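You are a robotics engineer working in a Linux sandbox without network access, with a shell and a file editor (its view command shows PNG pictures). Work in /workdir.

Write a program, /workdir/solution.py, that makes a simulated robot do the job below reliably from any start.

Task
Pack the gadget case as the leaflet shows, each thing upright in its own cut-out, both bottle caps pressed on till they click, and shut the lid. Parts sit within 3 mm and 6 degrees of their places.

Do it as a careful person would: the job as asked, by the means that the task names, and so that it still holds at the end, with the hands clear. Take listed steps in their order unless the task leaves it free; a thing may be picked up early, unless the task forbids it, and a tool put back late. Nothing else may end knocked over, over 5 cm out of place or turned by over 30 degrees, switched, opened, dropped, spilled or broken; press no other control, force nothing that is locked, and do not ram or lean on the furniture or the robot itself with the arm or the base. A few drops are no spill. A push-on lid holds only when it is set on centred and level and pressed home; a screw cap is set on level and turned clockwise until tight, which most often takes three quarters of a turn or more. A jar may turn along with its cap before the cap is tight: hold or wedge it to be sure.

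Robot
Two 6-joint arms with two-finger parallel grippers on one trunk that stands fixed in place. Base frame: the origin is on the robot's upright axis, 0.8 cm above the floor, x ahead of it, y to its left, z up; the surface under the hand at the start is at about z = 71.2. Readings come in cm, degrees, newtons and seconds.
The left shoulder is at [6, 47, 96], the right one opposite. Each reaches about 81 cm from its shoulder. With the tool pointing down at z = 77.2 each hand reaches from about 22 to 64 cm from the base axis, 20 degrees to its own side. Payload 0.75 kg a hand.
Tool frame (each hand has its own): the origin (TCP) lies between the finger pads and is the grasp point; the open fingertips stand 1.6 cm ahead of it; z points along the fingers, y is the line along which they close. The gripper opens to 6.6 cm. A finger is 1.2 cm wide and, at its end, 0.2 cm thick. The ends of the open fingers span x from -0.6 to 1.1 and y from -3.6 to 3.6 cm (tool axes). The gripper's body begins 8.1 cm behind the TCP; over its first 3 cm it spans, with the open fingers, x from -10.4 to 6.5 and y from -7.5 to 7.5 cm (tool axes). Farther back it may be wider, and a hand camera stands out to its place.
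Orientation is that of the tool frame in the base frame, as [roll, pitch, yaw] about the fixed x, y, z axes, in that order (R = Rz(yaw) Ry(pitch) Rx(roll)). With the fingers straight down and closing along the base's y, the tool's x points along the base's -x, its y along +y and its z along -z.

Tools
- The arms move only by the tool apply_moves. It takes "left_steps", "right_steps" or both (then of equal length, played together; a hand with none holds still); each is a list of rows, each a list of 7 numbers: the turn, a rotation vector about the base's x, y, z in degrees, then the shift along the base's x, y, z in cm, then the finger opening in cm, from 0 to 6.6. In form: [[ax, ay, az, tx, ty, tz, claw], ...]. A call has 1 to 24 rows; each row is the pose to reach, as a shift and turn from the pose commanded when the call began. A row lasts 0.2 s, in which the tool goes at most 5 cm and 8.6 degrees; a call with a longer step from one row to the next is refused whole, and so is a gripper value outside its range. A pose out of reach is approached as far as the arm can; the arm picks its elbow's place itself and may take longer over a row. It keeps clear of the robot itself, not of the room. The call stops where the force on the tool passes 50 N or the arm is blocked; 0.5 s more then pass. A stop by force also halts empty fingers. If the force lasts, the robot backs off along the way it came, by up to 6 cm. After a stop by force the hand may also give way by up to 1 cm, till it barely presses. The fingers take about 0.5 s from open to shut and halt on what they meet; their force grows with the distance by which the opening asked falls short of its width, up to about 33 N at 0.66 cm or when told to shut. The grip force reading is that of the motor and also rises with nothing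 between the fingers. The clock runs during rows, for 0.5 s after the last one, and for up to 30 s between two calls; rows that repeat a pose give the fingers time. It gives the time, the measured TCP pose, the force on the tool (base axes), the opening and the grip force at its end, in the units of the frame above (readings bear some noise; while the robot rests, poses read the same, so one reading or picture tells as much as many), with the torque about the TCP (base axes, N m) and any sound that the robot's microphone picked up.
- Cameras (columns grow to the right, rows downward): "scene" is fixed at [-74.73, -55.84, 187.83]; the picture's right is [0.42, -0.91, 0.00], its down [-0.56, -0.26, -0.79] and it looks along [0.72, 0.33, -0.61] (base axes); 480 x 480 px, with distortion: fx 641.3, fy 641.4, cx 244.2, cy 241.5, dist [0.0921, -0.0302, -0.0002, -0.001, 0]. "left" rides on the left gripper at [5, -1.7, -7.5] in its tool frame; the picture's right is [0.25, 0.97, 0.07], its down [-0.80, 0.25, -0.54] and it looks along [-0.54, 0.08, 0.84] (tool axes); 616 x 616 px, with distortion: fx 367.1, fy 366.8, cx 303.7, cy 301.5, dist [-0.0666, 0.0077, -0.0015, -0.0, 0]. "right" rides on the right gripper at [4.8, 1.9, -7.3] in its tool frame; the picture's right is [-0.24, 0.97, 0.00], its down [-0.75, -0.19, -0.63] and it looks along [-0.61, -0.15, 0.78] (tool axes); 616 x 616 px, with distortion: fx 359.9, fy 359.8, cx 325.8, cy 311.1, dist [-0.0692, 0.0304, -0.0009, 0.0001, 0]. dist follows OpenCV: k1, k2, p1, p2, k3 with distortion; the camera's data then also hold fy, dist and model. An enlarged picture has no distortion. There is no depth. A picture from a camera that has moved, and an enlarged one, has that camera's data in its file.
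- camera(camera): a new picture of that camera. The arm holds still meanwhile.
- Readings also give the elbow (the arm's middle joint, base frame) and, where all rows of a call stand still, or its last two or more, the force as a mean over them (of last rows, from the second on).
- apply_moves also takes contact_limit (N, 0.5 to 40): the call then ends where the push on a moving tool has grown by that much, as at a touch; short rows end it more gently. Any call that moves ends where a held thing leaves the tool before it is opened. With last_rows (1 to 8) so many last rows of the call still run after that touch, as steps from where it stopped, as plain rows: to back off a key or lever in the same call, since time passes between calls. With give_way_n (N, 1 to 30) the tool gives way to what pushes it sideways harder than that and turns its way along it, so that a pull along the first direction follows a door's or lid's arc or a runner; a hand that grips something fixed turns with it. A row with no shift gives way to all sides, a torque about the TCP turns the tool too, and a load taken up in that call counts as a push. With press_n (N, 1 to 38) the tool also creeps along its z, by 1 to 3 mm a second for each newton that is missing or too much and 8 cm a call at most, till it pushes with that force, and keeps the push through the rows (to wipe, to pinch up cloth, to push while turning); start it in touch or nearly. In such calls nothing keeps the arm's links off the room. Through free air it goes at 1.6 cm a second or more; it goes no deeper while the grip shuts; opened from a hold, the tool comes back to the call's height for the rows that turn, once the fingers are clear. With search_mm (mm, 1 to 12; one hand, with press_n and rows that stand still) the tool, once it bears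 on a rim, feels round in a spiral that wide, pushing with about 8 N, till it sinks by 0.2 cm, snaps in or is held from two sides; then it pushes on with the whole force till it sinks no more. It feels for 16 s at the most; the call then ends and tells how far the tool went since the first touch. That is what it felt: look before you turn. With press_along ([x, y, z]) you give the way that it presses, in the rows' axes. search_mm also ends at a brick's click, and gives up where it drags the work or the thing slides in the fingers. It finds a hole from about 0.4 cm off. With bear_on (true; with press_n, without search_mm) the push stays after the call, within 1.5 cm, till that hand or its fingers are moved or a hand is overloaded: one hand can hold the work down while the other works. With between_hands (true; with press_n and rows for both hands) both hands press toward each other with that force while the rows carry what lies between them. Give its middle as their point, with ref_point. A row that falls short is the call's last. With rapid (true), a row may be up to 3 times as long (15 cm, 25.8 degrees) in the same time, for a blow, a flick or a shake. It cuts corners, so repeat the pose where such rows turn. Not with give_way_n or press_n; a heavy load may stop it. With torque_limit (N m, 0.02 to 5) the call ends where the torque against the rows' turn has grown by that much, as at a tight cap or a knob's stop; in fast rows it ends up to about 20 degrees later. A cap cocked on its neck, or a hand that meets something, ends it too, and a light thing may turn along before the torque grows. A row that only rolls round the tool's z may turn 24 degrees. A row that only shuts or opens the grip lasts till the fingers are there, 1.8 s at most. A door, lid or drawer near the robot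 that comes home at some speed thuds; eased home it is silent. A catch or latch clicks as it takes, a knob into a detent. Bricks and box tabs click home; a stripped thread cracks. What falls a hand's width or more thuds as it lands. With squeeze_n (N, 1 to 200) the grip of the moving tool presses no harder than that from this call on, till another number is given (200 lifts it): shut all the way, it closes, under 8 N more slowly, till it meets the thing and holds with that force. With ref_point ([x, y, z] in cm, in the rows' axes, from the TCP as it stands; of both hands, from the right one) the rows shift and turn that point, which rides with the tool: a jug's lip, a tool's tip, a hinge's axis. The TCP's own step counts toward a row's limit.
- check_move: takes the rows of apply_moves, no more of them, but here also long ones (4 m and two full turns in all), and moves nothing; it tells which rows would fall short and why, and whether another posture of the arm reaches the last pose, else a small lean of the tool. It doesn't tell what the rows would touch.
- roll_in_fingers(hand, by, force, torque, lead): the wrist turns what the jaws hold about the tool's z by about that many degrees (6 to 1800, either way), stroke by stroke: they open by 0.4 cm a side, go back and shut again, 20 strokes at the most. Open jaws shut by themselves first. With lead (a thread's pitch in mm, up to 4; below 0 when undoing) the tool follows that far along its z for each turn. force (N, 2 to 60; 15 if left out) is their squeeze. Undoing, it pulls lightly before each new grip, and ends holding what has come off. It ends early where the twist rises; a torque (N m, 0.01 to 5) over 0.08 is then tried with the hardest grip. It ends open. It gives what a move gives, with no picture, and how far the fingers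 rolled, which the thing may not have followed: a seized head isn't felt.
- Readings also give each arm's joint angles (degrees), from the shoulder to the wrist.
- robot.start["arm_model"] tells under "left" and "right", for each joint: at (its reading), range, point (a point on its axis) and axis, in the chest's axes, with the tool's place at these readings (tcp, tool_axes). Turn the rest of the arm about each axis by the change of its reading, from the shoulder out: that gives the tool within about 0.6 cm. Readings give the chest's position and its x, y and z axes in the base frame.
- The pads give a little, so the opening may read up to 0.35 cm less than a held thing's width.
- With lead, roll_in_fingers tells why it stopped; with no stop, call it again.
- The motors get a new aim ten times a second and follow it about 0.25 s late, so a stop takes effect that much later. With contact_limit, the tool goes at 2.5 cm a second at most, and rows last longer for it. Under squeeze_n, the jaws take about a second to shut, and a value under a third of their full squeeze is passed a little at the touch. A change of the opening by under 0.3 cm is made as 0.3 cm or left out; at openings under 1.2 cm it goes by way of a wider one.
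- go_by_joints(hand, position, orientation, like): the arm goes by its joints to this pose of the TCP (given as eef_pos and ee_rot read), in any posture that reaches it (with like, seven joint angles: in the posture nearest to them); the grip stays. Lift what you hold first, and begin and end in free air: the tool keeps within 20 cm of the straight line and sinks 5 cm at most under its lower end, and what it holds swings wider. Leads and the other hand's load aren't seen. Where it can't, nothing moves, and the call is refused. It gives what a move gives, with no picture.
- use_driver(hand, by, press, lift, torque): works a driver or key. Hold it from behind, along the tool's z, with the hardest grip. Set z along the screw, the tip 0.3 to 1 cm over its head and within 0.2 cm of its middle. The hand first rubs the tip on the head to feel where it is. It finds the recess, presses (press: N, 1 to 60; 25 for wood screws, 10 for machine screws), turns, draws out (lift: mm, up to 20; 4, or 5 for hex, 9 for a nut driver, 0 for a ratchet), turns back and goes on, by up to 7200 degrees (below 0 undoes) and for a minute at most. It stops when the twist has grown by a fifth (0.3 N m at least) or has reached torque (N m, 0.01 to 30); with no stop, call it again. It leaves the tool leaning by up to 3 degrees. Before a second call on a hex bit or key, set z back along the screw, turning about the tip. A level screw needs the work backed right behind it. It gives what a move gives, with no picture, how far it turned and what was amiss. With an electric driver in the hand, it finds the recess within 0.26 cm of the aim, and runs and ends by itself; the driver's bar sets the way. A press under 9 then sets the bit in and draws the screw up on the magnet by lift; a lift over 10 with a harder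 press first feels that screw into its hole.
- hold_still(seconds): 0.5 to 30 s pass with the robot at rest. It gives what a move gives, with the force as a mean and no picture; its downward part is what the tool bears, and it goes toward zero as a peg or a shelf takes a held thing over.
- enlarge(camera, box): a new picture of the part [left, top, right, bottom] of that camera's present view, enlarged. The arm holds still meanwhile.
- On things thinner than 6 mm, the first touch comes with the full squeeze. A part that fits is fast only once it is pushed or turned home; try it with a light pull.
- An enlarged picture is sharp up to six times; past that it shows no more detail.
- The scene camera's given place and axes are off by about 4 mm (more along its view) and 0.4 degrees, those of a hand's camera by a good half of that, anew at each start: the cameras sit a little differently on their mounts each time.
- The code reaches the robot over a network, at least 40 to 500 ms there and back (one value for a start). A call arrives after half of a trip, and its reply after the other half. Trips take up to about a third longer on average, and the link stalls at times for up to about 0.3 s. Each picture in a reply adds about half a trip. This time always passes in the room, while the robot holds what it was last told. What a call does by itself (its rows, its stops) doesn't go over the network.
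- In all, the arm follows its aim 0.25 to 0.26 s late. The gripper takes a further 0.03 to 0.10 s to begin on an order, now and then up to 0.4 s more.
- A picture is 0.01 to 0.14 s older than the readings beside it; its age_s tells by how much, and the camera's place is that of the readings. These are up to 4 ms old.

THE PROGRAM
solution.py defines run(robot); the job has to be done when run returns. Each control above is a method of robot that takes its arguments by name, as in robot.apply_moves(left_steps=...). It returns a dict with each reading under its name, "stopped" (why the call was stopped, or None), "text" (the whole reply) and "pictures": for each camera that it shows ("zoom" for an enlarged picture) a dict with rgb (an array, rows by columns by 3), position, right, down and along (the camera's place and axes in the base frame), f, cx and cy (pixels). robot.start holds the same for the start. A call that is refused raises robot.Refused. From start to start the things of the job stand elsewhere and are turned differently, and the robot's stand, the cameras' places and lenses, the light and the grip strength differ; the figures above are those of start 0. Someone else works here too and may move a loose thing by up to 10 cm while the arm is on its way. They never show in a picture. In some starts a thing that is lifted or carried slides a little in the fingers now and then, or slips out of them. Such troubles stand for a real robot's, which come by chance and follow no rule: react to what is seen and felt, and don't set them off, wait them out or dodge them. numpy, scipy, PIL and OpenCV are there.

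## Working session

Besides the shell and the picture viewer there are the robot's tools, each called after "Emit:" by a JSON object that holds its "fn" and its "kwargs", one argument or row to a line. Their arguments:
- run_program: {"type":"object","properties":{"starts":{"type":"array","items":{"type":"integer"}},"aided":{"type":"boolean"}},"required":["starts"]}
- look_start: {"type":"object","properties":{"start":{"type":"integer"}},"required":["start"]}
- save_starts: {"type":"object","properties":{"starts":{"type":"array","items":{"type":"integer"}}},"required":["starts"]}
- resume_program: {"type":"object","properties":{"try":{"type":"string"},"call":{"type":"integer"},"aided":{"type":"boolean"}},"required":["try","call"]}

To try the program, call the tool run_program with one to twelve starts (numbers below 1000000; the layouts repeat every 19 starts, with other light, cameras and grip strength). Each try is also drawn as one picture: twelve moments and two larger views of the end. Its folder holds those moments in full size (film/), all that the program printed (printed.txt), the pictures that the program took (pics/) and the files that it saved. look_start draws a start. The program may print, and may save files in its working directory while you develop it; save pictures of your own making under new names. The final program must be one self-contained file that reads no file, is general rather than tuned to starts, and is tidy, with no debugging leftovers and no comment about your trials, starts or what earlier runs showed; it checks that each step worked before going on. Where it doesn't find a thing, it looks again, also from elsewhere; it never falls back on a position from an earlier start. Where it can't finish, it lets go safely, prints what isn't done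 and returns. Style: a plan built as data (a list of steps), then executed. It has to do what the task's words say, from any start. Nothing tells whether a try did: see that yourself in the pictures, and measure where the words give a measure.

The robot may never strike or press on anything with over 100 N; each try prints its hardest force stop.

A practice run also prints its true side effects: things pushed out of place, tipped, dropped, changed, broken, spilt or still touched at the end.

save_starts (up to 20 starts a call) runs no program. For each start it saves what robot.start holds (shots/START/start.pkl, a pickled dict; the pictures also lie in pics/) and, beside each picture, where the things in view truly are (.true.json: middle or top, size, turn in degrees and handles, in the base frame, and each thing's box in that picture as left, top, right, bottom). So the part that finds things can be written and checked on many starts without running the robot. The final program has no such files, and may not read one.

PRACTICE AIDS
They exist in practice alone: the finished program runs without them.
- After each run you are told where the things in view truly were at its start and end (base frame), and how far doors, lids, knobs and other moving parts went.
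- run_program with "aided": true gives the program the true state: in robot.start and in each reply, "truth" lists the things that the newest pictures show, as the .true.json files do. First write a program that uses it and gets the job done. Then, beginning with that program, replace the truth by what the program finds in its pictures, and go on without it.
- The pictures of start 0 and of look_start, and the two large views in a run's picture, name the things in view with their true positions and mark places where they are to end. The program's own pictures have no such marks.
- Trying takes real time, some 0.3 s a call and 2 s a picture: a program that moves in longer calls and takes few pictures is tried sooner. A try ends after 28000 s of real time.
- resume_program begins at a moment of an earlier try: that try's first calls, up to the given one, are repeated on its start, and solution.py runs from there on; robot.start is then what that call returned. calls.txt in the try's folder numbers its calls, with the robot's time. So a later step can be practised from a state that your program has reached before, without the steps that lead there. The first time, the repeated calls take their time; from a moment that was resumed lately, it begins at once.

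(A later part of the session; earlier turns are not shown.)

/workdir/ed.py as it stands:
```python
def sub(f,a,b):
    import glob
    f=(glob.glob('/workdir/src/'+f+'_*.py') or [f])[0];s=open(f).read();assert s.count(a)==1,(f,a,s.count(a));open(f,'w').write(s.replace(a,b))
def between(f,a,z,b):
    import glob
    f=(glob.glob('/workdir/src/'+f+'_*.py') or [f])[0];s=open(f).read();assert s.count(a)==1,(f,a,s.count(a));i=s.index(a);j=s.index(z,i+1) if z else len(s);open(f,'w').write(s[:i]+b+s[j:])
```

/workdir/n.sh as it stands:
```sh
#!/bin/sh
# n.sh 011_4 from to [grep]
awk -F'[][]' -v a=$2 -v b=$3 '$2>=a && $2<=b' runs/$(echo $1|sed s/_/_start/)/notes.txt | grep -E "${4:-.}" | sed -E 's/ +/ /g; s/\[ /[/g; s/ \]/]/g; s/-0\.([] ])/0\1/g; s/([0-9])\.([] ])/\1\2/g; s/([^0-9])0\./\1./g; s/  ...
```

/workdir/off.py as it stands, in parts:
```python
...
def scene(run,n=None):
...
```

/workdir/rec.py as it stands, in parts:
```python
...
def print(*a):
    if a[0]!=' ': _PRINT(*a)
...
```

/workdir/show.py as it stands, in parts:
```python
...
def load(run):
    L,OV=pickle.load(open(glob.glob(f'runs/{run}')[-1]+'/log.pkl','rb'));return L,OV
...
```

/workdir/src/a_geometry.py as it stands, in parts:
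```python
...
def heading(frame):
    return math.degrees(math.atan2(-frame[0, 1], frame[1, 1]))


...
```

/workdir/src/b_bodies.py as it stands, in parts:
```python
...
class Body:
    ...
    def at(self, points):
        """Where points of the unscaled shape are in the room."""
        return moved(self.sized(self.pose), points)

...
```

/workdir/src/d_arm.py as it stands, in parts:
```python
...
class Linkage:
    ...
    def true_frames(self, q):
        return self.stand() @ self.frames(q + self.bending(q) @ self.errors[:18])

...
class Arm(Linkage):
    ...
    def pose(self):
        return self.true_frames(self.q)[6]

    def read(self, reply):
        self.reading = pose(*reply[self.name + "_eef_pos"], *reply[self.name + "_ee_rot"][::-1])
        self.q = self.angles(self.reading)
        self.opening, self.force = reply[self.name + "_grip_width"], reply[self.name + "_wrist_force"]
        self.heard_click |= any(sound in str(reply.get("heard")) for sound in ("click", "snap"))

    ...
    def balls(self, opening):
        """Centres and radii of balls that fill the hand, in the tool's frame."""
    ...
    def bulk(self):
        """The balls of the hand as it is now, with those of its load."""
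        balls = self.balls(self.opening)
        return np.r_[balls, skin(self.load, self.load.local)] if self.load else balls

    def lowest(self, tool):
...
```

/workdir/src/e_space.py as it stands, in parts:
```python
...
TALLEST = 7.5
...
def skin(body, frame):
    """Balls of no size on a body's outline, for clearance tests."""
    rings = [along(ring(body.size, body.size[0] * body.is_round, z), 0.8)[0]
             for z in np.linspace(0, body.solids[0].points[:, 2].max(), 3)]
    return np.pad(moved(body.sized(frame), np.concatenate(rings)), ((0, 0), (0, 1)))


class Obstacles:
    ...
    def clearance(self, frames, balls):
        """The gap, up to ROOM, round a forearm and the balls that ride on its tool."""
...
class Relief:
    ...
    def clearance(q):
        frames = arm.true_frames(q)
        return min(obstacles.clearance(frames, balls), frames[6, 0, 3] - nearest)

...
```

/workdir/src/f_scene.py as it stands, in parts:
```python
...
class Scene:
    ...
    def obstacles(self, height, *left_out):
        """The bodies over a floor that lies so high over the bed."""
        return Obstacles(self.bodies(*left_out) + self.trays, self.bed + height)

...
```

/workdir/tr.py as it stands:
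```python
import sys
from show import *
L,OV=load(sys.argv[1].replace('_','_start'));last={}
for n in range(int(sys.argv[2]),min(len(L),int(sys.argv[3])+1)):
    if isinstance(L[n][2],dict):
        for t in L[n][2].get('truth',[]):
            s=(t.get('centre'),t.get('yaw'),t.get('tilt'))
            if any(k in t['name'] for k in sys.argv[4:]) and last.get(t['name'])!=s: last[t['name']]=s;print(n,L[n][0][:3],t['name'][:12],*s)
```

```bash
cd /workdir && cat > t40.py <<'E'
from off import *
import sys
S,L=scene('032_60',595)
a=S.arms[1]
qs=[]
for n in (594,595,596,597,598):
    a.read(L[n][2]);qs.append(a.q);print(n,a.q.round(1),a.pose[:3,3].round(1),a.opening,len(L[n][1].get('right_steps',[])))
print('case',S.case.pose[:3,3].round(2),heading(S.case.pose),S.lid.angle, S.bed)
ob=S.obstacles(TALLEST);balls=a.balls(6.)
for q0,q1 in zip(qs[1:3],qs[2:4]):
    print([round(ob.clearance(a.true_frames(q),balls),1) for q in np.linspace(q0,q1,15)])
    for q in np.linspace(q0,q1,6):
        F=a.true_frames(q);print('  tcp',F[6,:3,3].round(1),'wrist',F[4,:3,3].round(1),'x',F[6,:3,0].round(2),'z',F[6,:3,2].round(2))
print(np.concatenate([S.lid.at(s.points) for s in S.lid.solids]).max(0),np.concatenate([S.lid.at(s.points) for s in S.lid.solids]).min(0))
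for t in L[596][2].get('truth',[]): print(t)
E
python t40.py 2>&1 | cut -c1-250 | head -40; python show.py 032_60 585,602,604,606 s=400 c=4
```

```text
594 [  50.2   55.    51.5    3.1   60.6 -102.9] [45.1 -0.1 80.5] 0.0 7
595 [  50.2   52.2   49.3    3.    65.5 -102.5] [45.1 -0.1 84.3] 0.0 7
596 [ 37.3  37.4  66.4   4.5  63.3 -88.5] [ 50.5 -12.4  89.7] 6.0 10
597 [  8.8  26.8  97.5   1.2  53.1 -82.3] [ 49.8 -40.4  83.2] 6.0 19
598 [ 37.3  37.3  66.8   4.8  63.1 -88.6] [ 50.3 -12.4  89.6] 6.0 20
case [41.74 -9.9  71.96] 6.971441618996762 106.0 71.9386147230466
[np.float64(1.6), np.float64(1.6), np.float64(1.6), np.float64(1.6), np.float64(1.6), np.float64(1.6), np.float64(1.6), np.float64(1.5), np.float64(1.3), np.float64(0.9), np.float64(0.7), np.float64(0.5), np.float64(0.2), np.float64(0.2), np.float64(
  tcp [45.1 -0.1 84.3] wrist [ 43.   -3.6 103.9] x [ 0.86 -0.5  -0.  ] z [ 0.1   0.18 -0.98]
  tcp [46.5 -2.4 85.5] wrist [ 44.4  -5.9 105. ] x [ 0.81 -0.58 -0.02] z [ 0.11  0.18 -0.98]
  tcp [47.8 -4.8 86.6] wrist [ 45.6  -8.3 106.2] x [ 0.75 -0.66 -0.03] z [ 0.11  0.18 -0.98]
  tcp [48.9 -7.3 87.7] wrist [ 46.6 -10.7 107.2] x [ 0.69 -0.72 -0.05] z [ 0.12  0.17 -0.98]
  tcp [49.8 -9.8 88.7] wrist [ 47.4 -13.2 108.3] x [ 0.62 -0.78 -0.06] z [ 0.12  0.17 -0.98]
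  tcp [ 50.5 -12.4  89.7] wrist [ 48.  -15.7 109.2] x [ 0.54 -0.84 -0.08] z [ 0.13  0.17 -0.98]
[np.float64(0.3), np.float64(-0.1), np.float64(0.3), np.float64(-0.1), np.float64(-0.2), np.float64(-0.1), np.float64(0.6), np.float64(1.6), np.float64(1.6), np.float64(1.6), np.float64(1.6), np.float64(1.6), np.float64(1.6), np.float64(1.6), np.floa
  tcp [ 50.5 -12.4  89.7] wrist [ 48.  -15.7 109.2] x [ 0.54 -0.84 -0.08] z [ 0.13  0.17 -0.98]
  tcp [ 52.  -18.2  88.3] wrist [ 49.7 -20.7 108. ] x [ 0.43 -0.9  -0.06] z [ 0.12  0.13 -0.99]
  tcp [ 52.7 -24.   86.9] wrist [ 50.7 -25.8 106.7] x [ 0.32 -0.95 -0.05] z [ 0.1   0.09 -0.99]
  tcp [ 52.6 -29.8  85.6] wrist [ 51.  -30.9 105.5] x [ 0.21 -0.98 -0.04] z [ 0.08  0.06 -1.  ]
  tcp [ 51.6 -35.3  84.4] wrist [ 50.6 -35.9 104.3] x [ 0.09 -1.   -0.02] z [ 0.05  0.03 -1.  ]
  tcp [ 49.8 -40.4  83.2] wrist [ 49.4 -40.6 103.2] x [-0.02 -1.   -0.01] z [ 0.02  0.01 -1.  ]
[60.644  4.728 95.232] [ 49.479 -21.284  75.856]
{'name': 'gadget case', 'centre': [41.3, -9.5, 73.9], 'size': [25.2, 18.1, 4.7], 'yaw': -83.0, 'tilt': 0, 'foot_top_z': [71.5, 76.2]}
{'name': 'foam insert', 'centre': [49.7, -42.0, 73.8], 'size': [24.3, 9.3, 3.8], 'yaw': 87.0, 'tilt': 0, 'foot_top_z': [71.9, 75.7]}
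{'name': 'mini battery bank', 'centre': [36.4, -1.7, 73.2], 'size': [4.0, 7.9, 2.3], 'yaw': -82.0, 'tilt': 0, 'foot_top_z': [72.1, 74.4]}
{'name': 'folding charger', 'centre': [37.0, -7.3, 73.3], 'size': [3.4, 5.5, 2.4], 'yaw': -83.0, 'tilt': 0, 'foot_top_z': [72.1, 74.5]}
{'name': 'fast charger', 'centre': [37.6, -12.2, 73.3], 'size': [2.6, 4.0, 2.4], 'yaw': -83.0, 'tilt': 0, 'foot_top_z': [72.1, 74.5]}
{'name': 'travel mouse', 'centre': [38.5, -17.7, 73.4], 'size': [4.9, 7.9, 2.6], 'yaw': -82.0, 'tilt': 0, 'foot_top_z': [72.1, 74.7]}
{'name': 'cologne bottle', 'centre': [45.0, 0.5, 75.2], 'size': [2.8, 2.8, 6.1], 'yaw': -103.0, 'tilt': 0, 'foot_top_z': [72.1, 78.2]}
{'name': 'lip balm', 'centre': [45.6, -4.0, 75.2], 'size': [1.8, 1.8, 6.2], 'yaw': -90.0, 'tilt': 0, 'foot_top_z': [72.1, 78.3]}
{'name': 'travel adaptor', 'centre': [46.1, -8.7, 74.5], 'size': [3.0, 3.0, 4.9], 'yaw': 97.0, 'tilt': 0, 'foot_top_z': [72.1, 77.0]}
{'name': 'mini flashlight', 'centre': [46.8, -13.3, 75.3], 'size': [2.5, 2.5, 6.4], 'yaw': 21.0, 'tilt': 0, 'foot_top_z': [72.1, 78.5]}
{'name': 'body mist bottle', 'centre': [47.3, -18.0, 75.0], 'size': [3.4, 2.1, 5.8], 'yaw': -83.0, 'tilt': 0, 'foot_top_z': [72.1, 77.9]}
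{'name': 'earbud case', 'centre': [54.6, 13.0, 73.0], 'size': [4.1, 5.5, 2.3], 'yaw': -12.0, 'tilt': 0, 'foot_top_z': [71.9, 74.2]}
{'name': 'card reader', 'centre': [30.4, -36.4, 72.8], 'size': [2.1, 5.3, 1.9], 'yaw': -142.0, 'tilt': 0, 'foot_top_z': [71.9, 73.8]}
{'name': 'cable reel', 'centre': [41.2, 23.8, 73.0], 'size': [4.1, 4.1, 2.1], 'yaw': 74.0, 'tilt': 0, 'foot_top_z': [71.9, 74.0]}
{'name': 'mint tin', 'centre': [47.2, 16.0, 72.8], 'size': [2.8, 4.7, 1.9], 'yaw': -108.0, 'tilt': 0, 'foot_top_z': [71.9, 73.8]}
{'name': 'cologne cap', 'centre': [45.0, 0.5, 77.9], 'size': [2.1, 2.1, 1.6], 'yaw': 128.0, 'tilt': 0, 'foot_top_z': [77.1, 78.7]}Traceback (most recent call last):
  File "/workdir/show.py", line 27, in <module>
    ims+=[overlay(L,OV,n,int(kw.get('s',400)),kw.get('z')) for n in range(int(lo),min(int(hi)+1,len(L))) if L[n][0] in('camera','enlarge') and isinstance(L[n][2],dict)]
                                                                          ~~~^^^^
ValueError: invalid literal for int() with base 10: '585,602,604,606'
```

View /workdir/tmp/a.png

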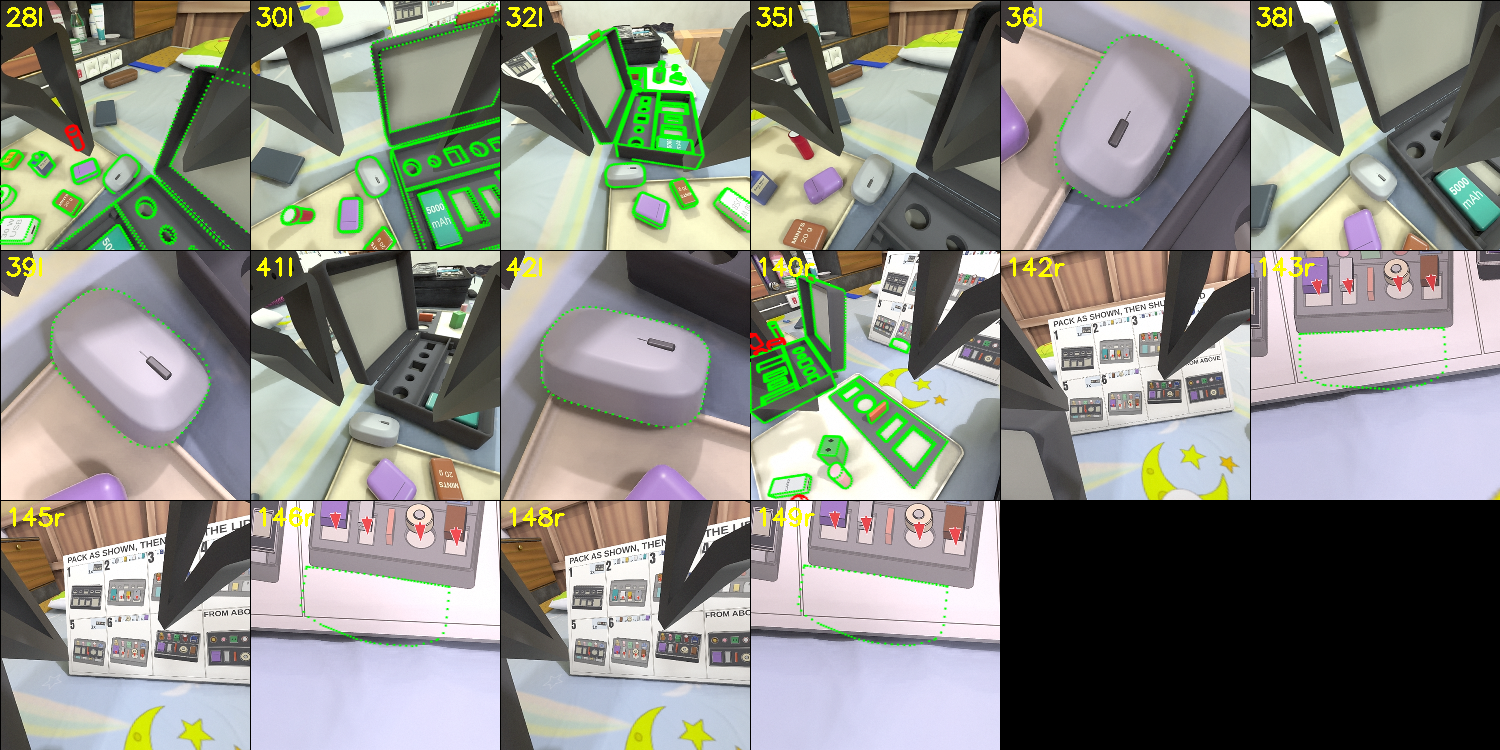

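```bash
cd /workdir && python - <<'E'
from ed import *
sub('d','''        """The balls of the hand as it is now, with those of its load."""
        balls = self.balls(self.opening)
        return np.r_[balls, skin(self.load, self.load.local)] if self.load else balls
''','''        """The balls of the hand as it is now, and those of its load or of its next opening."""
        more = skin(self.load, self.load.local) if self.load else self.balls(self.claw)
        return np.unique(np.r_[self.balls(self.opening), more], axis=0)
''')
E
cat src/g_plan.py; ./n.sh 032_63 0 800 'PICK|PUT|EXAMINED|TROUBLE|NUDGE|INJECT' | tail -42 | cut -c1-150
```

```text
# ---------------------------------------------------------------- choosing grasps and stops

# tool: the tool's pose in the thing's frame. play: how much wider than the thing the fingers open.
Grasp = namedtuple("Grasp", "arm tool width play risk", defaults=(1.2, 0.))
RELAY_COST = 3.


def grasps(thing, arm, any_way):
    """Grasps on opposite sides of a thing, from its top or from any way about the line between the pads."""
    points = thing.handle.points
    low, high = points[:, 2].min(), points[:, 2].max()
    height = 1.05 if thing.seat.holder.colour else max(thing.seat.depth + 0.8, low + 0.85, high - 1.2)
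    yaws = (0,) if thing.is_round else (0, 90, 180, 270)
    sides = [(pose(z=height * thing.scale, yaw=yaw), range(-55, 56, 5)) for yaw in yaws]
    if any_way:
        turns = [pose(yaw=yaw) for yaw in yaws] + (FACES[3:5] if len(thing.solids) == 1 else [])
        sides += [(pose(z=(low + high) / 2 * thing.scale) @ turn, range(0, 360, 15)) for turn in turns]
    found = []
    for side, tilts in sides:
        length, width, _ = np.ptp(points @ side[:3, :3], axis=0) * thing.scale
        shifts = (-0.2 * length, 0, 0.2 * length) if length > 5 else (0,)
        found += [Grasp(arm, side @ pose(shift, pitch=180 + tilt) @ pose(*-Fingers.PAD), width)
                  for shift in shifts for tilt in tilts if width < WIDE_OPEN - 0.75]
    return found


def tight_grasps(scene, thing, options, obstacles):
    """Variants of the grasps, askew and with little play, that find room where the thing lies."""
    points, pads, found = thing.handle.points * thing.scale, pose(*Fingers.PAD), []
    across = points.min(0) + points.max(0) - 2 * points
    points = np.concatenate([points + share * across * axis for axis in np.eye(3) for share in np.arange(0, 0.5, 0.07)])
    options = [option for option in options if (thing.pose @ option.tool)[2, 2] < -0.5]
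    for k in scene.random.permutation(20 * len(options))[:1500]:
        arm, tool = options[k % len(options)][:2]
        x, z, roll = scene.random.uniform((-0.5, -0.35, -30), (0.5, 0, 30))
        tool = tool @ pads @ pose(0 if thing.is_round else x, 0, z, roll=roll) @ inv(pads)
        x, y, z = (moved(inv(tool), points) - Fingers.TIP).T
        y, beyond = (y[(z < depth) & (abs(x) < 0.6 + 0.3 * abs(z))] for depth in (0, 0.5))
        grasp = Grasp(arm, tool @ pose(y=(y.min() + y.max()) / 2), round(np.ptp(y), 1), 0.7, abs(roll) / 10)
        tool = thing.pose @ grasp.tool
        q, opening = arm.solve_roughly(tool), grasp.width + grasp.play
        if (leeway(q) > 3 and opening < WIDE_OPEN and np.ptp(beyond) < grasp.width + 0.3
                and obstacles.clearance(arm.true_frames(q), swept(arm.balls(opening), tool)) > least_gap(scene)):
            found.append(grasp)
    return found[:100]


def least_gap(scene):
    return TIGHT - 0.12 * scene.whim


def efforts(thing, options, frames):
    """The cost of having the thing at each frame, in each of its like turns, with each grasp."""
    turned = frames[:, None] @ np.array([pose(yaw=yaw) for yaw in thing.same])
    floors = (frames[:, 2, :3] @ thing.points.T * thing.scale + frames[:, 2, 3:]).min(1)[:, None]
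    costs = np.full(turned.shape[:2] + (len(options),), np.inf)
    for k, (arm, tool, width, _, risk) in enumerate(options):
        tools = turned @ tool
        tilt = np.degrees(np.arccos(np.clip(-tools[..., 2, 2], -1, 1)))
        fine = (tilt < 56) & (tools[..., 2, :] @ (*BRACKET[:3], 1) > floors + BRACKET[3] - 0.2)
        spare = np.minimum(*(leeway(arm.solve_roughly(raised(tools[fine], z))) for z in (0, 9))) - 3
        sight = (tool @ arm.mount)[:3, 3]
        blind = math.exp(-(norm(sight[:2]) / 2.5) ** 2) * (2 if thing.size[2] > 0.7 * thing.size[0] else 0.3)
        awkward = risk + blind + max(0, 2 * (width - 5)) + 0.5 * norm(moved(tool, Fingers.PAD)[:2])
        costs[fine, k] = np.where(spare > 0, (tilt[fine] / 30) ** 2 + np.exp(-abs(spare) / 3) + awkward, np.inf)
    return costs


def relay_stops(scene, thing, faces):
    """Level places that bear the thing on these faces and have room for it: on the trays or the case."""
    relief, back = Relief(scene, thing), inv(scene.case.sized(scene.case.pose))
    highest = widened(relief.height + relief.gap, 0.6 / relief.CELL)
    bearing = relief.height * relief.is_firm

    def spots(body, spacing, counts, turn):
        frame = back @ body.sized(body.pose)
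        points = moved(frame, spacing * np.array(list(product(*(range(-n, n + 1) for n in (*counts, 0))))))
        return [(x, y, heading(frame) + yaw) for x, y, _ in points for yaw in range(0, 360, turn)]

    places = spots(scene.case, 0.6, (16, 22), 15) + [spot for tray in scene.trays for spot in spots(tray, 1.5, (9, 9), 15)]
    np.random.default_rng(0).shuffle(places)
    places = [spot for body in (*scene.case.family()[1:], thing) for spot in spots(body, 0, (0, 0), 45)] + places
    ways, stops = np.exp(1j * np.radians(np.arange(0, 360, 15))), []

    @cache
    def footprint(length, width, radius, yaw):
        outline = moved(pose(yaw=yaw), ring((length, width), radius, 0))[:, :2] * 0.98 / relief.CELL
        area = np.zeros((161, 161), np.uint8)
        for share, value in ((1, 1), (1 - 0.5 / min(length, width), 2)):
            cv2.fillConvexPoly(area, np.int32(share * outline + 80.5), value)
        rows, columns = np.array(np.nonzero(area)) - 80
        return (rows * len(highest) + columns, area[area > 0] == 2,
                relief.CELL * (np.outer(columns, ways.real) + np.outer(rows, ways.imag)))

    for face in faces:
        low, high = (f(moved(face, thing.points), 0) for f in (np.min, np.max))
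        length, width, _ = high - low
        rolls = thing.is_round and lean(face) > 45
        margin, found = min(1., 0.28 * min(length, width)), []
        for x, y, yaw in places:
            cells, sole, spans = footprint(length, width, length * (thing.is_round and not rolls), yaw)
            cells = cells + relief.cells(np.array([x, y]))
            rest = highest.take(cells, mode="clip").max()
            if 0.5 < rest < 1.2 or rest > 6:
                continue
            borne = sole & (bearing.take(cells, mode="clip") > rest - 0.05)
            if (borne == sole).all() or not rolls and spans[borne].max(0, initial=0).min() > margin:
                stop = Stop(scene.case, pose(x, y, rest, yaw) @ pose(*-(low + high)[:2] / 2, -low[2]) @ face, 0.)
                found.append(stop if rest > 1 else Stop(None, stop.pose, 0.3))
                if len(found) * len(faces) >= (400 if thing.is_round else 1200):
                    break
        stops += found
    return stops


def crowding(scene, stop):
    """The cost of leaving a thing at a stop for a while: it has to be on a tray, away from the others."""
    if stop.holder or lean(stop.pose) > 5:
        return np.inf
    return sum(8 * math.exp(-(norm(thing.middle - stop.pose[:3, 3]) / 7) ** 2)
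               for thing in scene.loose())


def best_way(scene, thing, aside=False):
    """The cost of the way to the thing's seat, or aside, and its first move: a grasp or, if it is held, a stop.

    The way may pass stops where the thing is taken anew."""
    obstacles, is_upright = scene.obstacles(Tray.FLOOR, thing), not thing.has_fallen or thing.is_soft

    @cache
    def hand(arm, opening):
        return arm.balls(min(WIDE_OPEN, opening))

    def check(stop, turn, option):
        arm, tool, width, play, _ = options[option]
        tool = stops[stop].pose @ pose(yaw=thing.same[turn]) @ tool
        balls = swept(hand(arm, width + (0.5 if stop == 1 else play)), tool)
        gap = obstacles.clearance(arm.frames(arm.angles(tool)), balls)
        costs[stop, turn, option] += np.inf if gap < least_gap(scene) else max(0, 10 * (0.5 - gap))
        checked[stop, turn, option], table[stop, option] = True, costs[stop, :, option].min()

    all_faces = FACES[:1 if is_upright else 2 if thing.is_round else 5]
    attempts = [([], RELAY_COST + 1), (FACES[:1], 12), (all_faces, 100)]
    for faces, limit in attempts:
        options = [grasp for arm in scene.arms for grasp in grasps(thing, arm, len(faces) > 1)]
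        if thing.is_held:
            options.append(Grasp(thing.parent, inv(thing.local), thing.parent.opening))
        elif faces is all_faces and (thing.has_fallen or scene.whim):
            options += tight_grasps(scene, thing, options, obstacles)
        stops = [Stop(None, thing.pose, 0), thing.seat] + (relay_stops(scene, thing, faces) if faces else [])
        finish = np.array([crowding(scene, stop) if aside else 0 if stop is thing.seat else np.inf for stop in stops])
        costs = efforts(thing, options, np.array([stop.pose for stop in stops]))
        costs += scene.whim * scene.random.random(len(options))
        # Held by its tab's thin side, the insert is too short to come to rest on the posts.
        costs[1, :, [thing.is_soft and option.width < 2 for option in options]] = np.inf
        checked = np.zeros(costs.shape, bool)
        if thing.is_held:
            costs[0], costs[0, 0, -1], checked[0] = np.inf, 0, True
        table = costs.min(1)
        for _ in range(400):
            total, visits = cheapest_chain(table, finish)
            if total > limit:
                break
            visits = [(stop, costs[stop, :, option].argmin(), option) for stop, option in visits]
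            if all(checked[visit] for visit in visits):
                stop, turn, option = visits[thing.is_held]
                turn = pose(yaw=thing.same[turn])
                if thing.is_held:
                    return total, stops[stop]._replace(local=stops[stop].local @ turn)
                return total, options[option]._replace(tool=turn @ options[option].tool)
            for stop, turn, option in (visit for visit in visits if not checked[visit]):
                check(stop, turn, option)
                if costs[stop, turn, option] == np.inf:
                    others = np.argwhere(~checked[stop] & np.isfinite(costs[stop]))
                    for other in others[np.argsort(abs(others - (turn, option)).sum(1))[:20 if stop < 2 else 0]]:
                        check(stop, *other)
    return np.inf, None


def cheapest_chain(table, finish):
    """The cost and the visits (stop, grasp) of the best way from stop 0 to one where it may finish."""
    stops, options = map(np.arange, table.shape)
    total, rounds = finish, []
    for _ in range(4):
        onward = np.r_[np.inf, np.minimum(finish, total + RELAY_COST)[1:]]
        left = (table + onward[:, None]).argmin(0)
        rest = table[left, options] + onward[left]
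        taken = (table + rest).argmin(1)
        total = table[stops, taken] + rest[taken]
        rounds.append((taken, left, onward == finish))
    stop, visits = 0, []
    for taken, left, ends in reversed(rounds):
        option = taken[stop]
        visits += [(stop, option), (left[option], option)]
        stop = left[option]
        if ends[stop]:
            break
    return total[0], visits


def best_touch(scene, points):
    """An arm and a turn of its tool, as upright as can be, that take the fingertips to the points."""
    turns = [pose(yaw=yaw, pitch=tilt) @ pose(yaw=spin) @ FINGERS_DOWN
             for yaw, tilt, spin in product(range(0, 360, 20), range(0, 56, 4), range(0, 360, 45))]
    turns = np.array([turn @ pose(*Fingers.HALF_END * np.clip(8 * turn[2, :3], -1, 1) - Fingers.TIP) for turn in turns])
    places = np.array([pose(*point) for point in (*points, points[0] + (0, 0, 4))])
    spare = np.array([leeway(arm.solve_roughly(places @ turns[:, None])).min(1) for arm in scene.arms]) - 3
    costs = 8 * (1 + turns[:, 2, 2]) + 3 * abs(turns[:, 2, 0]) + np.exp(-spare / 3)
    costs += scene.whim * scene.random.random(costs.shape)
    obstacles = scene.obstacles(Tray.FLOOR)
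    for side, k in sorted(np.argwhere(spare > 0), key=lambda index: costs[tuple(index)]):
        arm, tool = scene.arms[side], raised(places[0], 1) @ turns[k]
        if obstacles.clearance(arm.frames(arm.angles(tool)), swept(arm.balls(0), tool)) > 0.4:
            return arm, turns[k]
    raise Trouble("no arm reaches there to press")
[409] PICK mist bottle left [48.47 2.42 77.03] w 3.42 tool z [.63 -.15 -.76] x [.74 -.19 .64]
[417] PUT mist bottle case [-4.19 -2.33 3] -90 depth .0
[427] PICK mist bottle right [46.53 1.5 76.09] w 3.42 tool z [.06 .42 -.91] x [-.12 -.9 -.42]
[437] PUT mist bottle case [5.21 -9.81 .4] 180 depth 2.37
[446] PICK adaptor right [51.98 -22.21 73.45] w 3.04 tool z [.26 .34 -.91] x [-.54 -.72 -.42]
[454] PUT adaptor case [-5.4 3 3] 150 depth .0
[462] PICK adaptor left [46.06 6.52 76.1] w 3.04 tool z [.39 -.31 -.87] x [-.68 .54 -.5]
[472] PUT adaptor case [5.21 .28 .4] 180 depth 2.37
[480] PICK lip balm right [53.24 -31.35 73.5] w 1.8 tool z [-.09 .24 -.97] x [.36 -.9 -.26]
[490] PUT lip balm case [-4.8 -2.4 3] -45 depth .0
[490] INJECT lip balm
[494] TROUBLE the lip balm slipped out of the fingers
[512] EXAMINED (array([50.09, -.49, 75.38]), 90, 82, False) [2.93 1.39]
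[512] TROUBLE no arm can take the lip balm to its place
[512] TROUBLE no arm can take the lip balm to its place
[512] NUDGE lip balm
[518] TROUBLE no arm can take the lip balm to its place
[535] EXAMINED (array([50.1 , .59, 75.41]), 90, 82, False) [2.84 1.34]
[535] NUDGE lip balm
[540] TROUBLE no arm can take the lip balm to its place
[562] EXAMINED (array([50.18, -.38, 75.35]), 89, 83, False) [2.91 1.37]
[562] NUDGE lip balm
[567] TROUBLE no arm can take the lip balm to its place
[585] EXAMINED (array([50.28, .52, 75.33]), 89, 82, False) [2.92 1.35]
[585] NUDGE lip balm
[591] TROUBLE no arm can take the lip balm to its place
[608] EXAMINED (array([50.27, 1.49, 75.3]), 90, 82, False) [2.71 1.31]
[608] NUDGE lip balm
[614] TROUBLE no arm can take the lip balm to its place
[631] EXAMINED (array([50.43, 2.54, 75.35]), 90, 83, False) [2.89 1.31]
[631] NUDGE lip balm
[636] TROUBLE no arm can take the lip balm to its place
[654] EXAMINED (array([50.83, 2.04, 75.4]), 90, 83, False) [2.92 1.19]
[654] NUDGE lip balm
[660] TROUBLE no arm can take the lip balm to its place
[677] EXAMINED (array([50.71, 1.5 , 75.43]), 90, 83, False) [2.93 1.37]
[677] NUDGE lip balm
[683] TROUBLE no arm can take the lip balm to its place
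[700] EXAMINED (array([50.92, .56, 75.33]), 90, 83, False) [2.53 1.31]
[700] NUDGE lip balm
[707] TROUBLE no arm can take the lip balm to its place
[707] TROUBLE no arm can take the lip balm to its place
```

```bash
cd /workdir && ./n.sh 032_64 0 900 'PICK|PUT|EXAMINED|TROUBLE|NUDGE|INJECT' | tail -62 | cut -c1-130; python tr.py 032_64 0 900 mouse | tail -20; cat t37.py
```

```text
[196] EXAMINED False [.77 .87 1.65 1.57]
[213] EXAMINED (array([41.89, 12.46, 77.33]), 161, -111, False) [.46 .57 1.27 1.26]
[213] PICK mouse left [41.89 12.46 77.33] w 5.1 tool z [-.17 -.41 -.9] x [.33 .83 -.45]
[220] PUT mouse None [46.41 42.52 77.42] -53 depth .3
[239] EXAMINED False [.58 .85 1.58 1.6]
[256] EXAMINED (array([45.66, 43.52, 77.21]), 111, 129, False) [.49 .42 1.24 1.26]
[256] PICK mouse left [45.66 43.52 77.21] w 5.05 tool z [.52 -.64 -.56] x [.36 -.44 .83]
[266] PUT mouse case [-8.4 -12 4.85] 0 depth .0
[276] TROUBLE the case had to be found again
[276] PUT mouse case [-6.6 11.4 4.85] 15 depth .0
[281] TROUBLE the mouse has slid in the fingers
[281] PUT mouse case [-4.65 -3.24 5.78] -165 depth .0
[303] EXAMINED False [1.12 .89 1.86 2]
[320] EXAMINED (array([42.83, 9.49, 77.13]), 100, -7, False) [1.33 1.33 .9 .94]
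[320] PICK mouse left [42.83 9.49 77.13] w 2.72 tool z [.29 .21 -.93] x [-.38 -.87 -.32]
[328] PUT mouse case [-7.05 -12.24 9.05] 15 depth .0
[349] EXAMINED False [1.58 1.59 1.25 1.25]
[368] EXAMINED (array([41.98, .7 , 76.46]), 161, 66, False) [.55 .56 1.33 1.36]
[368] NUDGE mouse
[373] TROUBLE no arm can take the mouse to its place
[391] EXAMINED (array([40.92, 1.07, 76.47]), 161, -116, False) [.46 .44 1.25 1.26]
[391] NUDGE mouse
[398] TROUBLE no arm can take the mouse to its place
[415] EXAMINED False [.51 .57 .9 .91]
[425] EXAMINED False [.5 .6 .94 .93]
[441] EXAMINED False [.48 .57 .91 .92]
[451] EXAMINED False [.49 .61 .9 .91]
[476] EXAMINED False [.5 .49 .33 .05]
[486] EXAMINED False [.61 .59 -.05 -.18]
[510] EXAMINED False [.52 .65 .49 .49]
[570] EXAMINED (array([41.12, 1.01, 76.51]), 161, -118, False) [.46 .5 1.3 1.3]
[577] PICK mouse left [41.08 1.14 76.43] w 5.8 tool z [.13 -.52 -.84] x [-.38 -.81 .44]
[585] PUT mouse case [-4.19 7.45 7] -90 depth .0
[603] EXAMINED False [.48 .51 1.73 1.66]
[620] EXAMINED (array([42.74, 12 , 76.95]), 148, -96, False) [.54 .56 1.34 1.34]
[620] PICK mouse left [42.74 12 76.95] w 5.3 tool z [-.04 -.23 -.97] x [.12 .96 -.23]
[627] PUT mouse case [-4.41 9.99 7] 45 depth .0
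[646] EXAMINED False [.85 .82 1.64 1.66]
[663] EXAMINED (array([44.34, 11.39, 76.94]), 147, 39, False) [.48 .53 1.38 1.39]
[663] NUDGE mouse
[668] TROUBLE no arm can take the mouse to its place
[685] EXAMINED (array([44.29, 11.41, 76.93]), 148, -142, False) [.5 .47 1.39 1.37]
[685] NUDGE mouse
[690] TROUBLE no arm can take the mouse to its place
[707] EXAMINED (array([44.34, 11.35, 76.98]), 148, 38, False) [.52 .52 1.37 1.37]
[707] NUDGE mouse
[712] TROUBLE no arm can take the mouse to its place
[729] EXAMINED False [.53 .5 .94 1.01]
[739] EXAMINED False [.68 .63 .89 .92]
[749] EXAMINED False [.67 .62 .9 .88]
[766] EXAMINED (array([43.95, 11.53, 76.95]), 147, 38, False) [.52 .57 1.42 1.42]
[766] NUDGE mouse
[772] TROUBLE no arm can take the mouse to its place
[789] EXAMINED (array([43.96, 11.2 , 76.8]), 149, -157, False) [.55 .51 1.34 1.34]
[789] NUDGE mouse
[795] TROUBLE no arm can take the mouse to its place
[812] EXAMINED False [.71 .76 1.08 .92]
[822] EXAMINED False [.59 .55 1 .97]
[832] EXAMINED (array([43.51, 10.94, 76.87]), 175, -179, False) [.57 .67 1.35 1.35]
[832] PICK mouse left [43.51 10.94 76.87] w 5.05 tool z [.76 .03 -.65] x [-.65 .01 -.76]
[840] TROUBLE no arm can take the mouse to its place
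[840] PUT mouse None [35.65 -16.74 77.41] -55 depth .3
632 app travel mouse [43.3, 16.6, 81.0] -60.0 89
634 app travel mouse [43.4, 16.6, 79.8] -60.0 89
635 app travel mouse [44.3, 11.7, 75.9] -53.0 149
668 app travel mouse [44.3, 11.7, 75.9] -54.0 149
689 app travel mouse [44.4, 11.7, 75.9] -54.0 150
690 app travel mouse [44.3, 11.7, 75.9] -54.0 149
711 app travel mouse [44.3, 11.7, 75.9] -54.0 150
712 app travel mouse [43.7, 12.3, 76.2] -48.0 151
713 app travel mouse [44.0, 11.8, 75.9] -54.0 149
771 app travel mouse [44.2, 11.7, 75.8] -60.0 150
772 app travel mouse [44.0, 11.5, 75.7] -69.0 151
795 app travel mouse [43.4, 10.7, 75.7] -89.0 175
839 app travel mouse [43.4, 10.6, 75.7] -90.0 177
840 app travel mouse [43.3, 10.7, 83.9] -90.0 177
841 app travel mouse [41.7, 1.8, 85.4] -156.0 136
842 app travel mouse [38.8, -8.2, 88.9] 114.0 106
843 app travel mouse [35.9, -17.9, 86.0] 35.0 88
845 app travel mouse [36.1, -17.9, 78.5] 34.0 90
847 app travel mouse [36.1, -17.9, 77.2] 34.0 89
848 app travel mouse [36.0, -17.8, 77.1] 34.0 95
# plan for a thing at its last examined pose: t37.py RUN name call
from off import *
import time
run,name,n=sys.argv[1],sys.argv[2],int(sys.argv[3]);S,L=scene(run,n);_,OV=load(run.replace('_','_start'));t=[x for k,x in S.things.items() if k.startswith(name)][0]
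F=max([f for f in OV[n] if f[0]==t.name],key=lambda f:f[1]);t.has_fallen=True;t.put(F[3],S.case)
if len(sys.argv)>4: t.put(t.ways_round(t.pose)[int(sys.argv[4])],S.case)
print((inv(S.case.pose)@t.pose).round(2))
for S.whim in (0,.5,1.5):
    t0=time.time();c,g=best_way(S,t);print(S.whim,round(c,1),g and (g.arm.name,(inv(S.case.pose)@t.pose@g.tool)[:3,1:].T.round(2).tolist(),g[2:]),'%.0fs'%(time.time()-t0))
```

```bash
cd /workdir && grep -n "FACES" src/*.py | cut -c1-160; sed -n '/^class Thing/,/^class Tray/p' src/b_bodies.py | head -150; grep -n "mouse" src/*.py
```

```text
src/a_geometry.py:111:FACES = [pose(), pose(pitch=90), pose(pitch=-90), pose(roll=90), pose(roll=-90), pose(pitch=180)]
src/b_bodies.py:31:    alike, votes, choice = FACES[:1], 0, 0
src/b_bodies.py:138:        turns = [FACES[0], FACES[5]] if self.is_round else [
src/b_bodies.py:139:            pose(yaw=yaw) @ face for face in FACES for yaw in range(0, 360, 90)]
src/c_vision.py:157:        place = pose(mark.x, 0, thing.size[2]) if mark.z is None else FACES[5]
src/g_plan.py:16:        turns = [pose(yaw=yaw) for yaw in yaws] + (FACES[3:5] if len(thing.solids) == 1 else [])
src/g_plan.py:142:    all_faces = FACES[:1 if is_upright else 2 if thing.is_round else 5]
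src/g_plan.py:143:    attempts = [([], RELAY_COST + 1), (FACES[:1], 12), (all_faces, 100)]
class Thing(Body):
    """Something to pack. Its axes are those of the case when it is packed.

    same: the turns about its upright axis that make no difference."""

    def __init__(self, name, colour, solids, crease=None, mark=None, same=(0,)):
        super().__init__(name, solids, [] if crease is None else [crease])
        self.colour, self.mark, self.same, self.is_round = colour, mark, same, len(same) > 4
        self.handle = max(solids, key=lambda solid: np.ptp(solid.points[:, 0]))
        turns = [FACES[0], FACES[5]] if self.is_round else [
            pose(yaw=yaw) @ face for face in FACES for yaw in range(0, 360, 90)]
        self.alike = [turn for turn in turns if abs(abs(moved(turn, self.size)) - self.size).max() < 0.25]


def box_thing(name, colour, size, radius, *more, **details):
    crease = ring(size, radius, size[2] - 0.22 * radius, inset=0.22 * radius)
    return Thing(name, colour, [pebble(size, 0, size[2], radius), *more], crease, **details)


def round_thing(name, colour, top, *solids, mark=None):
    crease = ring((top[0], top[0]), top[0], top[1])
    return Thing(name, colour, list(solids), crease, mark, range(0, 360, 15))


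class CutOut:
    """A light-floored hole with a bevelled mouth in a slab of dark foam."""

    def __init__(self, thing, foam, x, y, floor):
        self.thing, self.foam, self.place = thing, foam, np.array([x, y, floor])
        self.top = foam.points[:, 2].max()
        radius, play = (thing.size[0] / 2, 0.055) if thing.is_round else (-1, 0.07)
        self.rings = [ring(thing.size, radius, z, (x, y), -wider) for z, wider in
                      ((floor, play), (self.top - 0.27, play), (self.top, play + 0.18))]
        self.openings = [Solid(loop) for loop in self.rings]

    def lines(self):
        light = [Line(loop, -1, 1., [self.foam], self.openings[:k] + self.openings[k + 1:])
                 for k, loop in enumerate(self.rings)]
        return light + [Line(self.rings[1], 0, 0.15, [self.foam], self.openings[2:]),
                        Line(self.rings[2], 0, 0.15, [self.foam])]


class Holder(Body):
    """A dark body with cut-outs: the case or its insert."""

    spacing = 0.45
    colour, mark, same, is_round = None, None, (0,), False

    def __init__(self, name, hull, solids, creases, cut_outs, handle=None):
        super().__init__(name, solids, creases)
        self.hull, self.cut_outs, self.handle, self.is_soft = hull, cut_outs, handle, bool(handle)
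        for cut_out in cut_outs:
            cut_out.thing.belongs(self, cut_out.place, cut_out.top - cut_out.place[2])

    def lines(self, eye):
        lines = [Line(self.hull.silhouette(eye), int(self.parent is None), 0.6, self.solids)]
        lines += [Line(loop, weight=0.2) for loop in self.creases]
        if self.handle:
            lines.append(Line(self.handle.silhouette(eye), owners=[self.handle]))
        for cut_out in self.cut_outs:
            if not cut_out.thing.is_packed:
                lines += cut_out.lines()
        return lines

    def edges(self, frame, eye, others=()):
        """Its own edges and those of all that is packed in it."""
        family = self.family()
        if len(family) == 1:
            edges = super().edges(frame, eye, others)
            if not self.is_held:
                return edges
            # A grip on the tab squashes all of the foam along the line between the pads.
            true = abs(edges.directions @ self.local[1, :3]) > 0.95
            return Edges(*(column[true] for column in edges))
        eye, parts = moved(self.pose @ inv(frame), eye), []
        for body in family:
            rest = [other for other in dict.fromkeys((*family, *others)) if other is not body]
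            edges, inside = Body.edges(body, body.pose, eye, rest), inv(self.pose) @ body.pose
            parts.append((moved(inside, edges.points), edges.directions @ inside[:3, :3].T,
                          edges.side, edges.weight * (1 if body is self else 0.4)))
        return Edges(*map(np.concatenate, zip(*parts)))


class Lid(Body):
    """The case's lid, its origin on the hinge. It has a light lining and a pull tab."""

    spacing = 0.6
    HINGE = np.array([9.76, 0, 5.03])

    def __init__(self):
        size, at = (19.2, 26.8), (-9.6, 0)
        self.hull = prism(size, 0.82, [(0.3, 0), (0, 0.3), (0, 3.55), (0.25, 3.8)], at)
        self.tab = block((1.3, 4.9), 0.3, 0.9, (-19.8, 0))
        walls = [block((0.34, 26), 0.1, 3.5, (x, 0)) for x in (-0.2, -19)]
        walls += [block((18.4, 0.34), 0.1, 3.5, (-9.6, y)) for y in (-13.2, 13.2)]
        super().__init__("lid", [self.tab, block((18.7, 26.3), 3.5, 3.8, at)] + walls)
        self.lining, self.mouth = ring((16.87, 24.49), 0, 3.46, at), ring(size, 0.82, 0, at, 0.25)
        self.angle = None

    def lines(self, eye):
        return [Line(self.hull.silhouette(eye), 1, 0.5, self.solids[1:]),
                Line(self.tab.silhouette(eye), 0, 1., [self.tab]),
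                Line(self.lining[::-1], -1, 1., self.solids if eye[2] < 0 else (), [Solid(self.mouth)])]

    def opened(self, case_pose, angle):
        return case_pose @ pose(*self.HINGE * self.scale, pitch=angle)

    def turn_to(self, case, angle):
        self.angle = angle
        self.put(self.opened(case.pose, angle), case)


class Shell(Body):
    """The dark outline that the case has together with its lid at an angle."""

    spacing, colour = 0.6, None

    def __init__(self, case, lid, angle):
        super().__init__("shell", [case.hull])
        self.parts = [(case.hull, np.eye(4)), (lid.hull, inv(pose(*lid.HINGE, pitch=angle)))]

    def edges(self, frame, eye, others=()):
        eye, outlines = moved(inv(self.sized(frame)), eye), []
        for (hull, into_hull), (other, into_other) in (self.parts, self.parts[::-1]):
            points, directions = along(moved(inv(into_hull), hull.silhouette(moved(into_hull, eye))), self.spacing)
            outer = ~other.hides(moved(into_other, eye), moved(into_other, 3 * points - 2 * eye), 0)
            outlines.append((points[outer] * self.scale, directions[outer], *np.ones((2, outer.sum()))))
        return Edges(*map(np.concatenate, zip(*outlines)))


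class Tray(Body):
src/b_bodies.py:275:    mouse = prism((8.4, 5.2), 2.03, [(0, 0), (0, 1.88), (0.3, 2.3), (1.2, 2.67), (2.2, 2.8)])
src/b_bodies.py:284:        Thing("mouse", (142, 140, 145), [mouse], mark=Mark("|", -1, 1.82, 1.4, 0.45)),
src/b_bodies.py:317:                            "fast charger": -2.33, "mouse": -8.37}),
src/z_run.py:5:    (Packer.pack, "battery bank", "mouse", "folding charger", "fast charger"),
```

```bash
cd /workdir && sed -n 20,40p src/b_bodies.py && sed -n 268,310p src/b_bodies.py
```

```text
class Body:
    """A rigid shape with its origin in the middle of its foot. All share one scale."""

    scale = 0.96
    spacing = 0.35
    cut_outs, is_soft = (), False
    # One that has fallen may lie any way up. One that was dropped is yet to be taken up again.
    has_fallen = was_dropped = False
    # The turns that leave the outline about as it is, what speaks for each, and the one believed.
    alike, votes, choice = FACES[:1], 0, 0

    def __init__(self, name, solids, creases=()):
        self.name, self.solids, self.creases = name, solids, creases
        self.points = np.concatenate([solid.points for solid in solids])
        self.size = np.ptp(self.points, axis=0)
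        self.parent = self.local = self.last_place = self.seat = None
        self.contents, self.has_clicked = [], False

    @property
        fence = block((40, 10), 0, 18, (8, side * (width / 2 + 10.5)))
        fence.certainty = 0.05
        super().__init__("tray", [block((length, width), 0, self.FLOOR), *rims, fence])
        self.put(frame)


def make_things():
    mouse = prism((8.4, 5.2), 2.03, [(0, 0), (0, 1.88), (0.3, 2.3), (1.2, 2.67), (2.2, 2.8)])
    bore = Mark(".", -1, 0, 1.26, 1.26, 0)
    things = [
        box_thing("battery bank", (47, 138, 144), (8.4, 4.2, 2.4), 0.5,
                  mark=Mark("5000", 1, 1.23, 1.13, 3.2)),
        box_thing("folding charger", (220, 217, 220), (5.8, 3.6, 2.6), 0.4,
                  mark=Mark("30 W", -1, 0.9, 0.85, 2.7)),
        box_thing("fast charger", (190, 155, 52), (4.2, 2.8, 2.6), 0.43,
                  mark=Mark("20 W", -1, 0.63, 0.68, 2.15)),
        Thing("mouse", (142, 140, 145), [mouse], mark=Mark("|", -1, 1.82, 1.4, 0.45)),
        round_thing("cologne", (140, 90, 43), (3, 4.97),
                    drum(3, 0, 5.28, (0.27, 0.3)), drum(1.2, 5.28, 6.5, (0.17, 0.35))),
        round_thing("lip balm", (182, 130, 142), (1.9, 6.5), drum(1.9, 0, 6.6, (0.05, 0.05)),
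                    mark=Mark("_", -1, 0, 0.07, 0.8, 4.62)),
        box_thing("adaptor", (69, 143, 79), (3.2, 3.2, 5.2), 0.31,
                  mark=Mark("* *", -1, 0, 0.8, 2), same=(0, 180)),
        round_thing("flashlight", (141, 50, 45), (2.23, 6.8),
                    drum(2.4, 0, 5.28), drum(2.7, 5.28, 6.8), mark=Mark(".", 1, 0, 2.23, 2.23)),
        box_thing("mist bottle", (66, 74, 125), (2.2, 3.6, 4.97), 0.3,
                  drum(1.2, 4.97, 6.2, (0.17, 0.35)), same=(0, 180)),
        box_thing("earbud case", (132, 101, 168), (5.8, 4.4, 2.4), 0.93,
                  mark=Mark("_", -1, 1.2, 0.1, 2.4)),
        box_thing("card reader", (208, 208, 206), (5.6, 2.2, 2), 0.2,
                  mark=Mark("CARD", -1, 0.13, 0.48, 1.68)),
        round_thing("cable reel", (221, 212, 190), (4.4, 1.97),
                    drum(4.4, 0, 2.1, (0.13, 0.13)), drum(1.77, 2.1, 2.25),
                    mark=Mark(".", -1, 0, 1.77, 1.77)),
        box_thing("mint tin", (137, 85, 64), (5, 3, 2), 0.42,
                  mark=Mark("MINTS", 1, 0.73, 0.65, 2.35)),
        round_thing("gold cap", (155, 118, 46), (1.92, 1.7), drum(2.2, 0, 1.7, (0.14, 0.14)), mark=bore),
        round_thing("blue cap", (50, 67, 132), (1.62, 1.7), drum(1.9, 0, 1.7, (0.14, 0.14)), mark=bore)]
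    return {thing.name: thing for thing in things}


def make_case(things):
    size = (19.2, 26.8)
```

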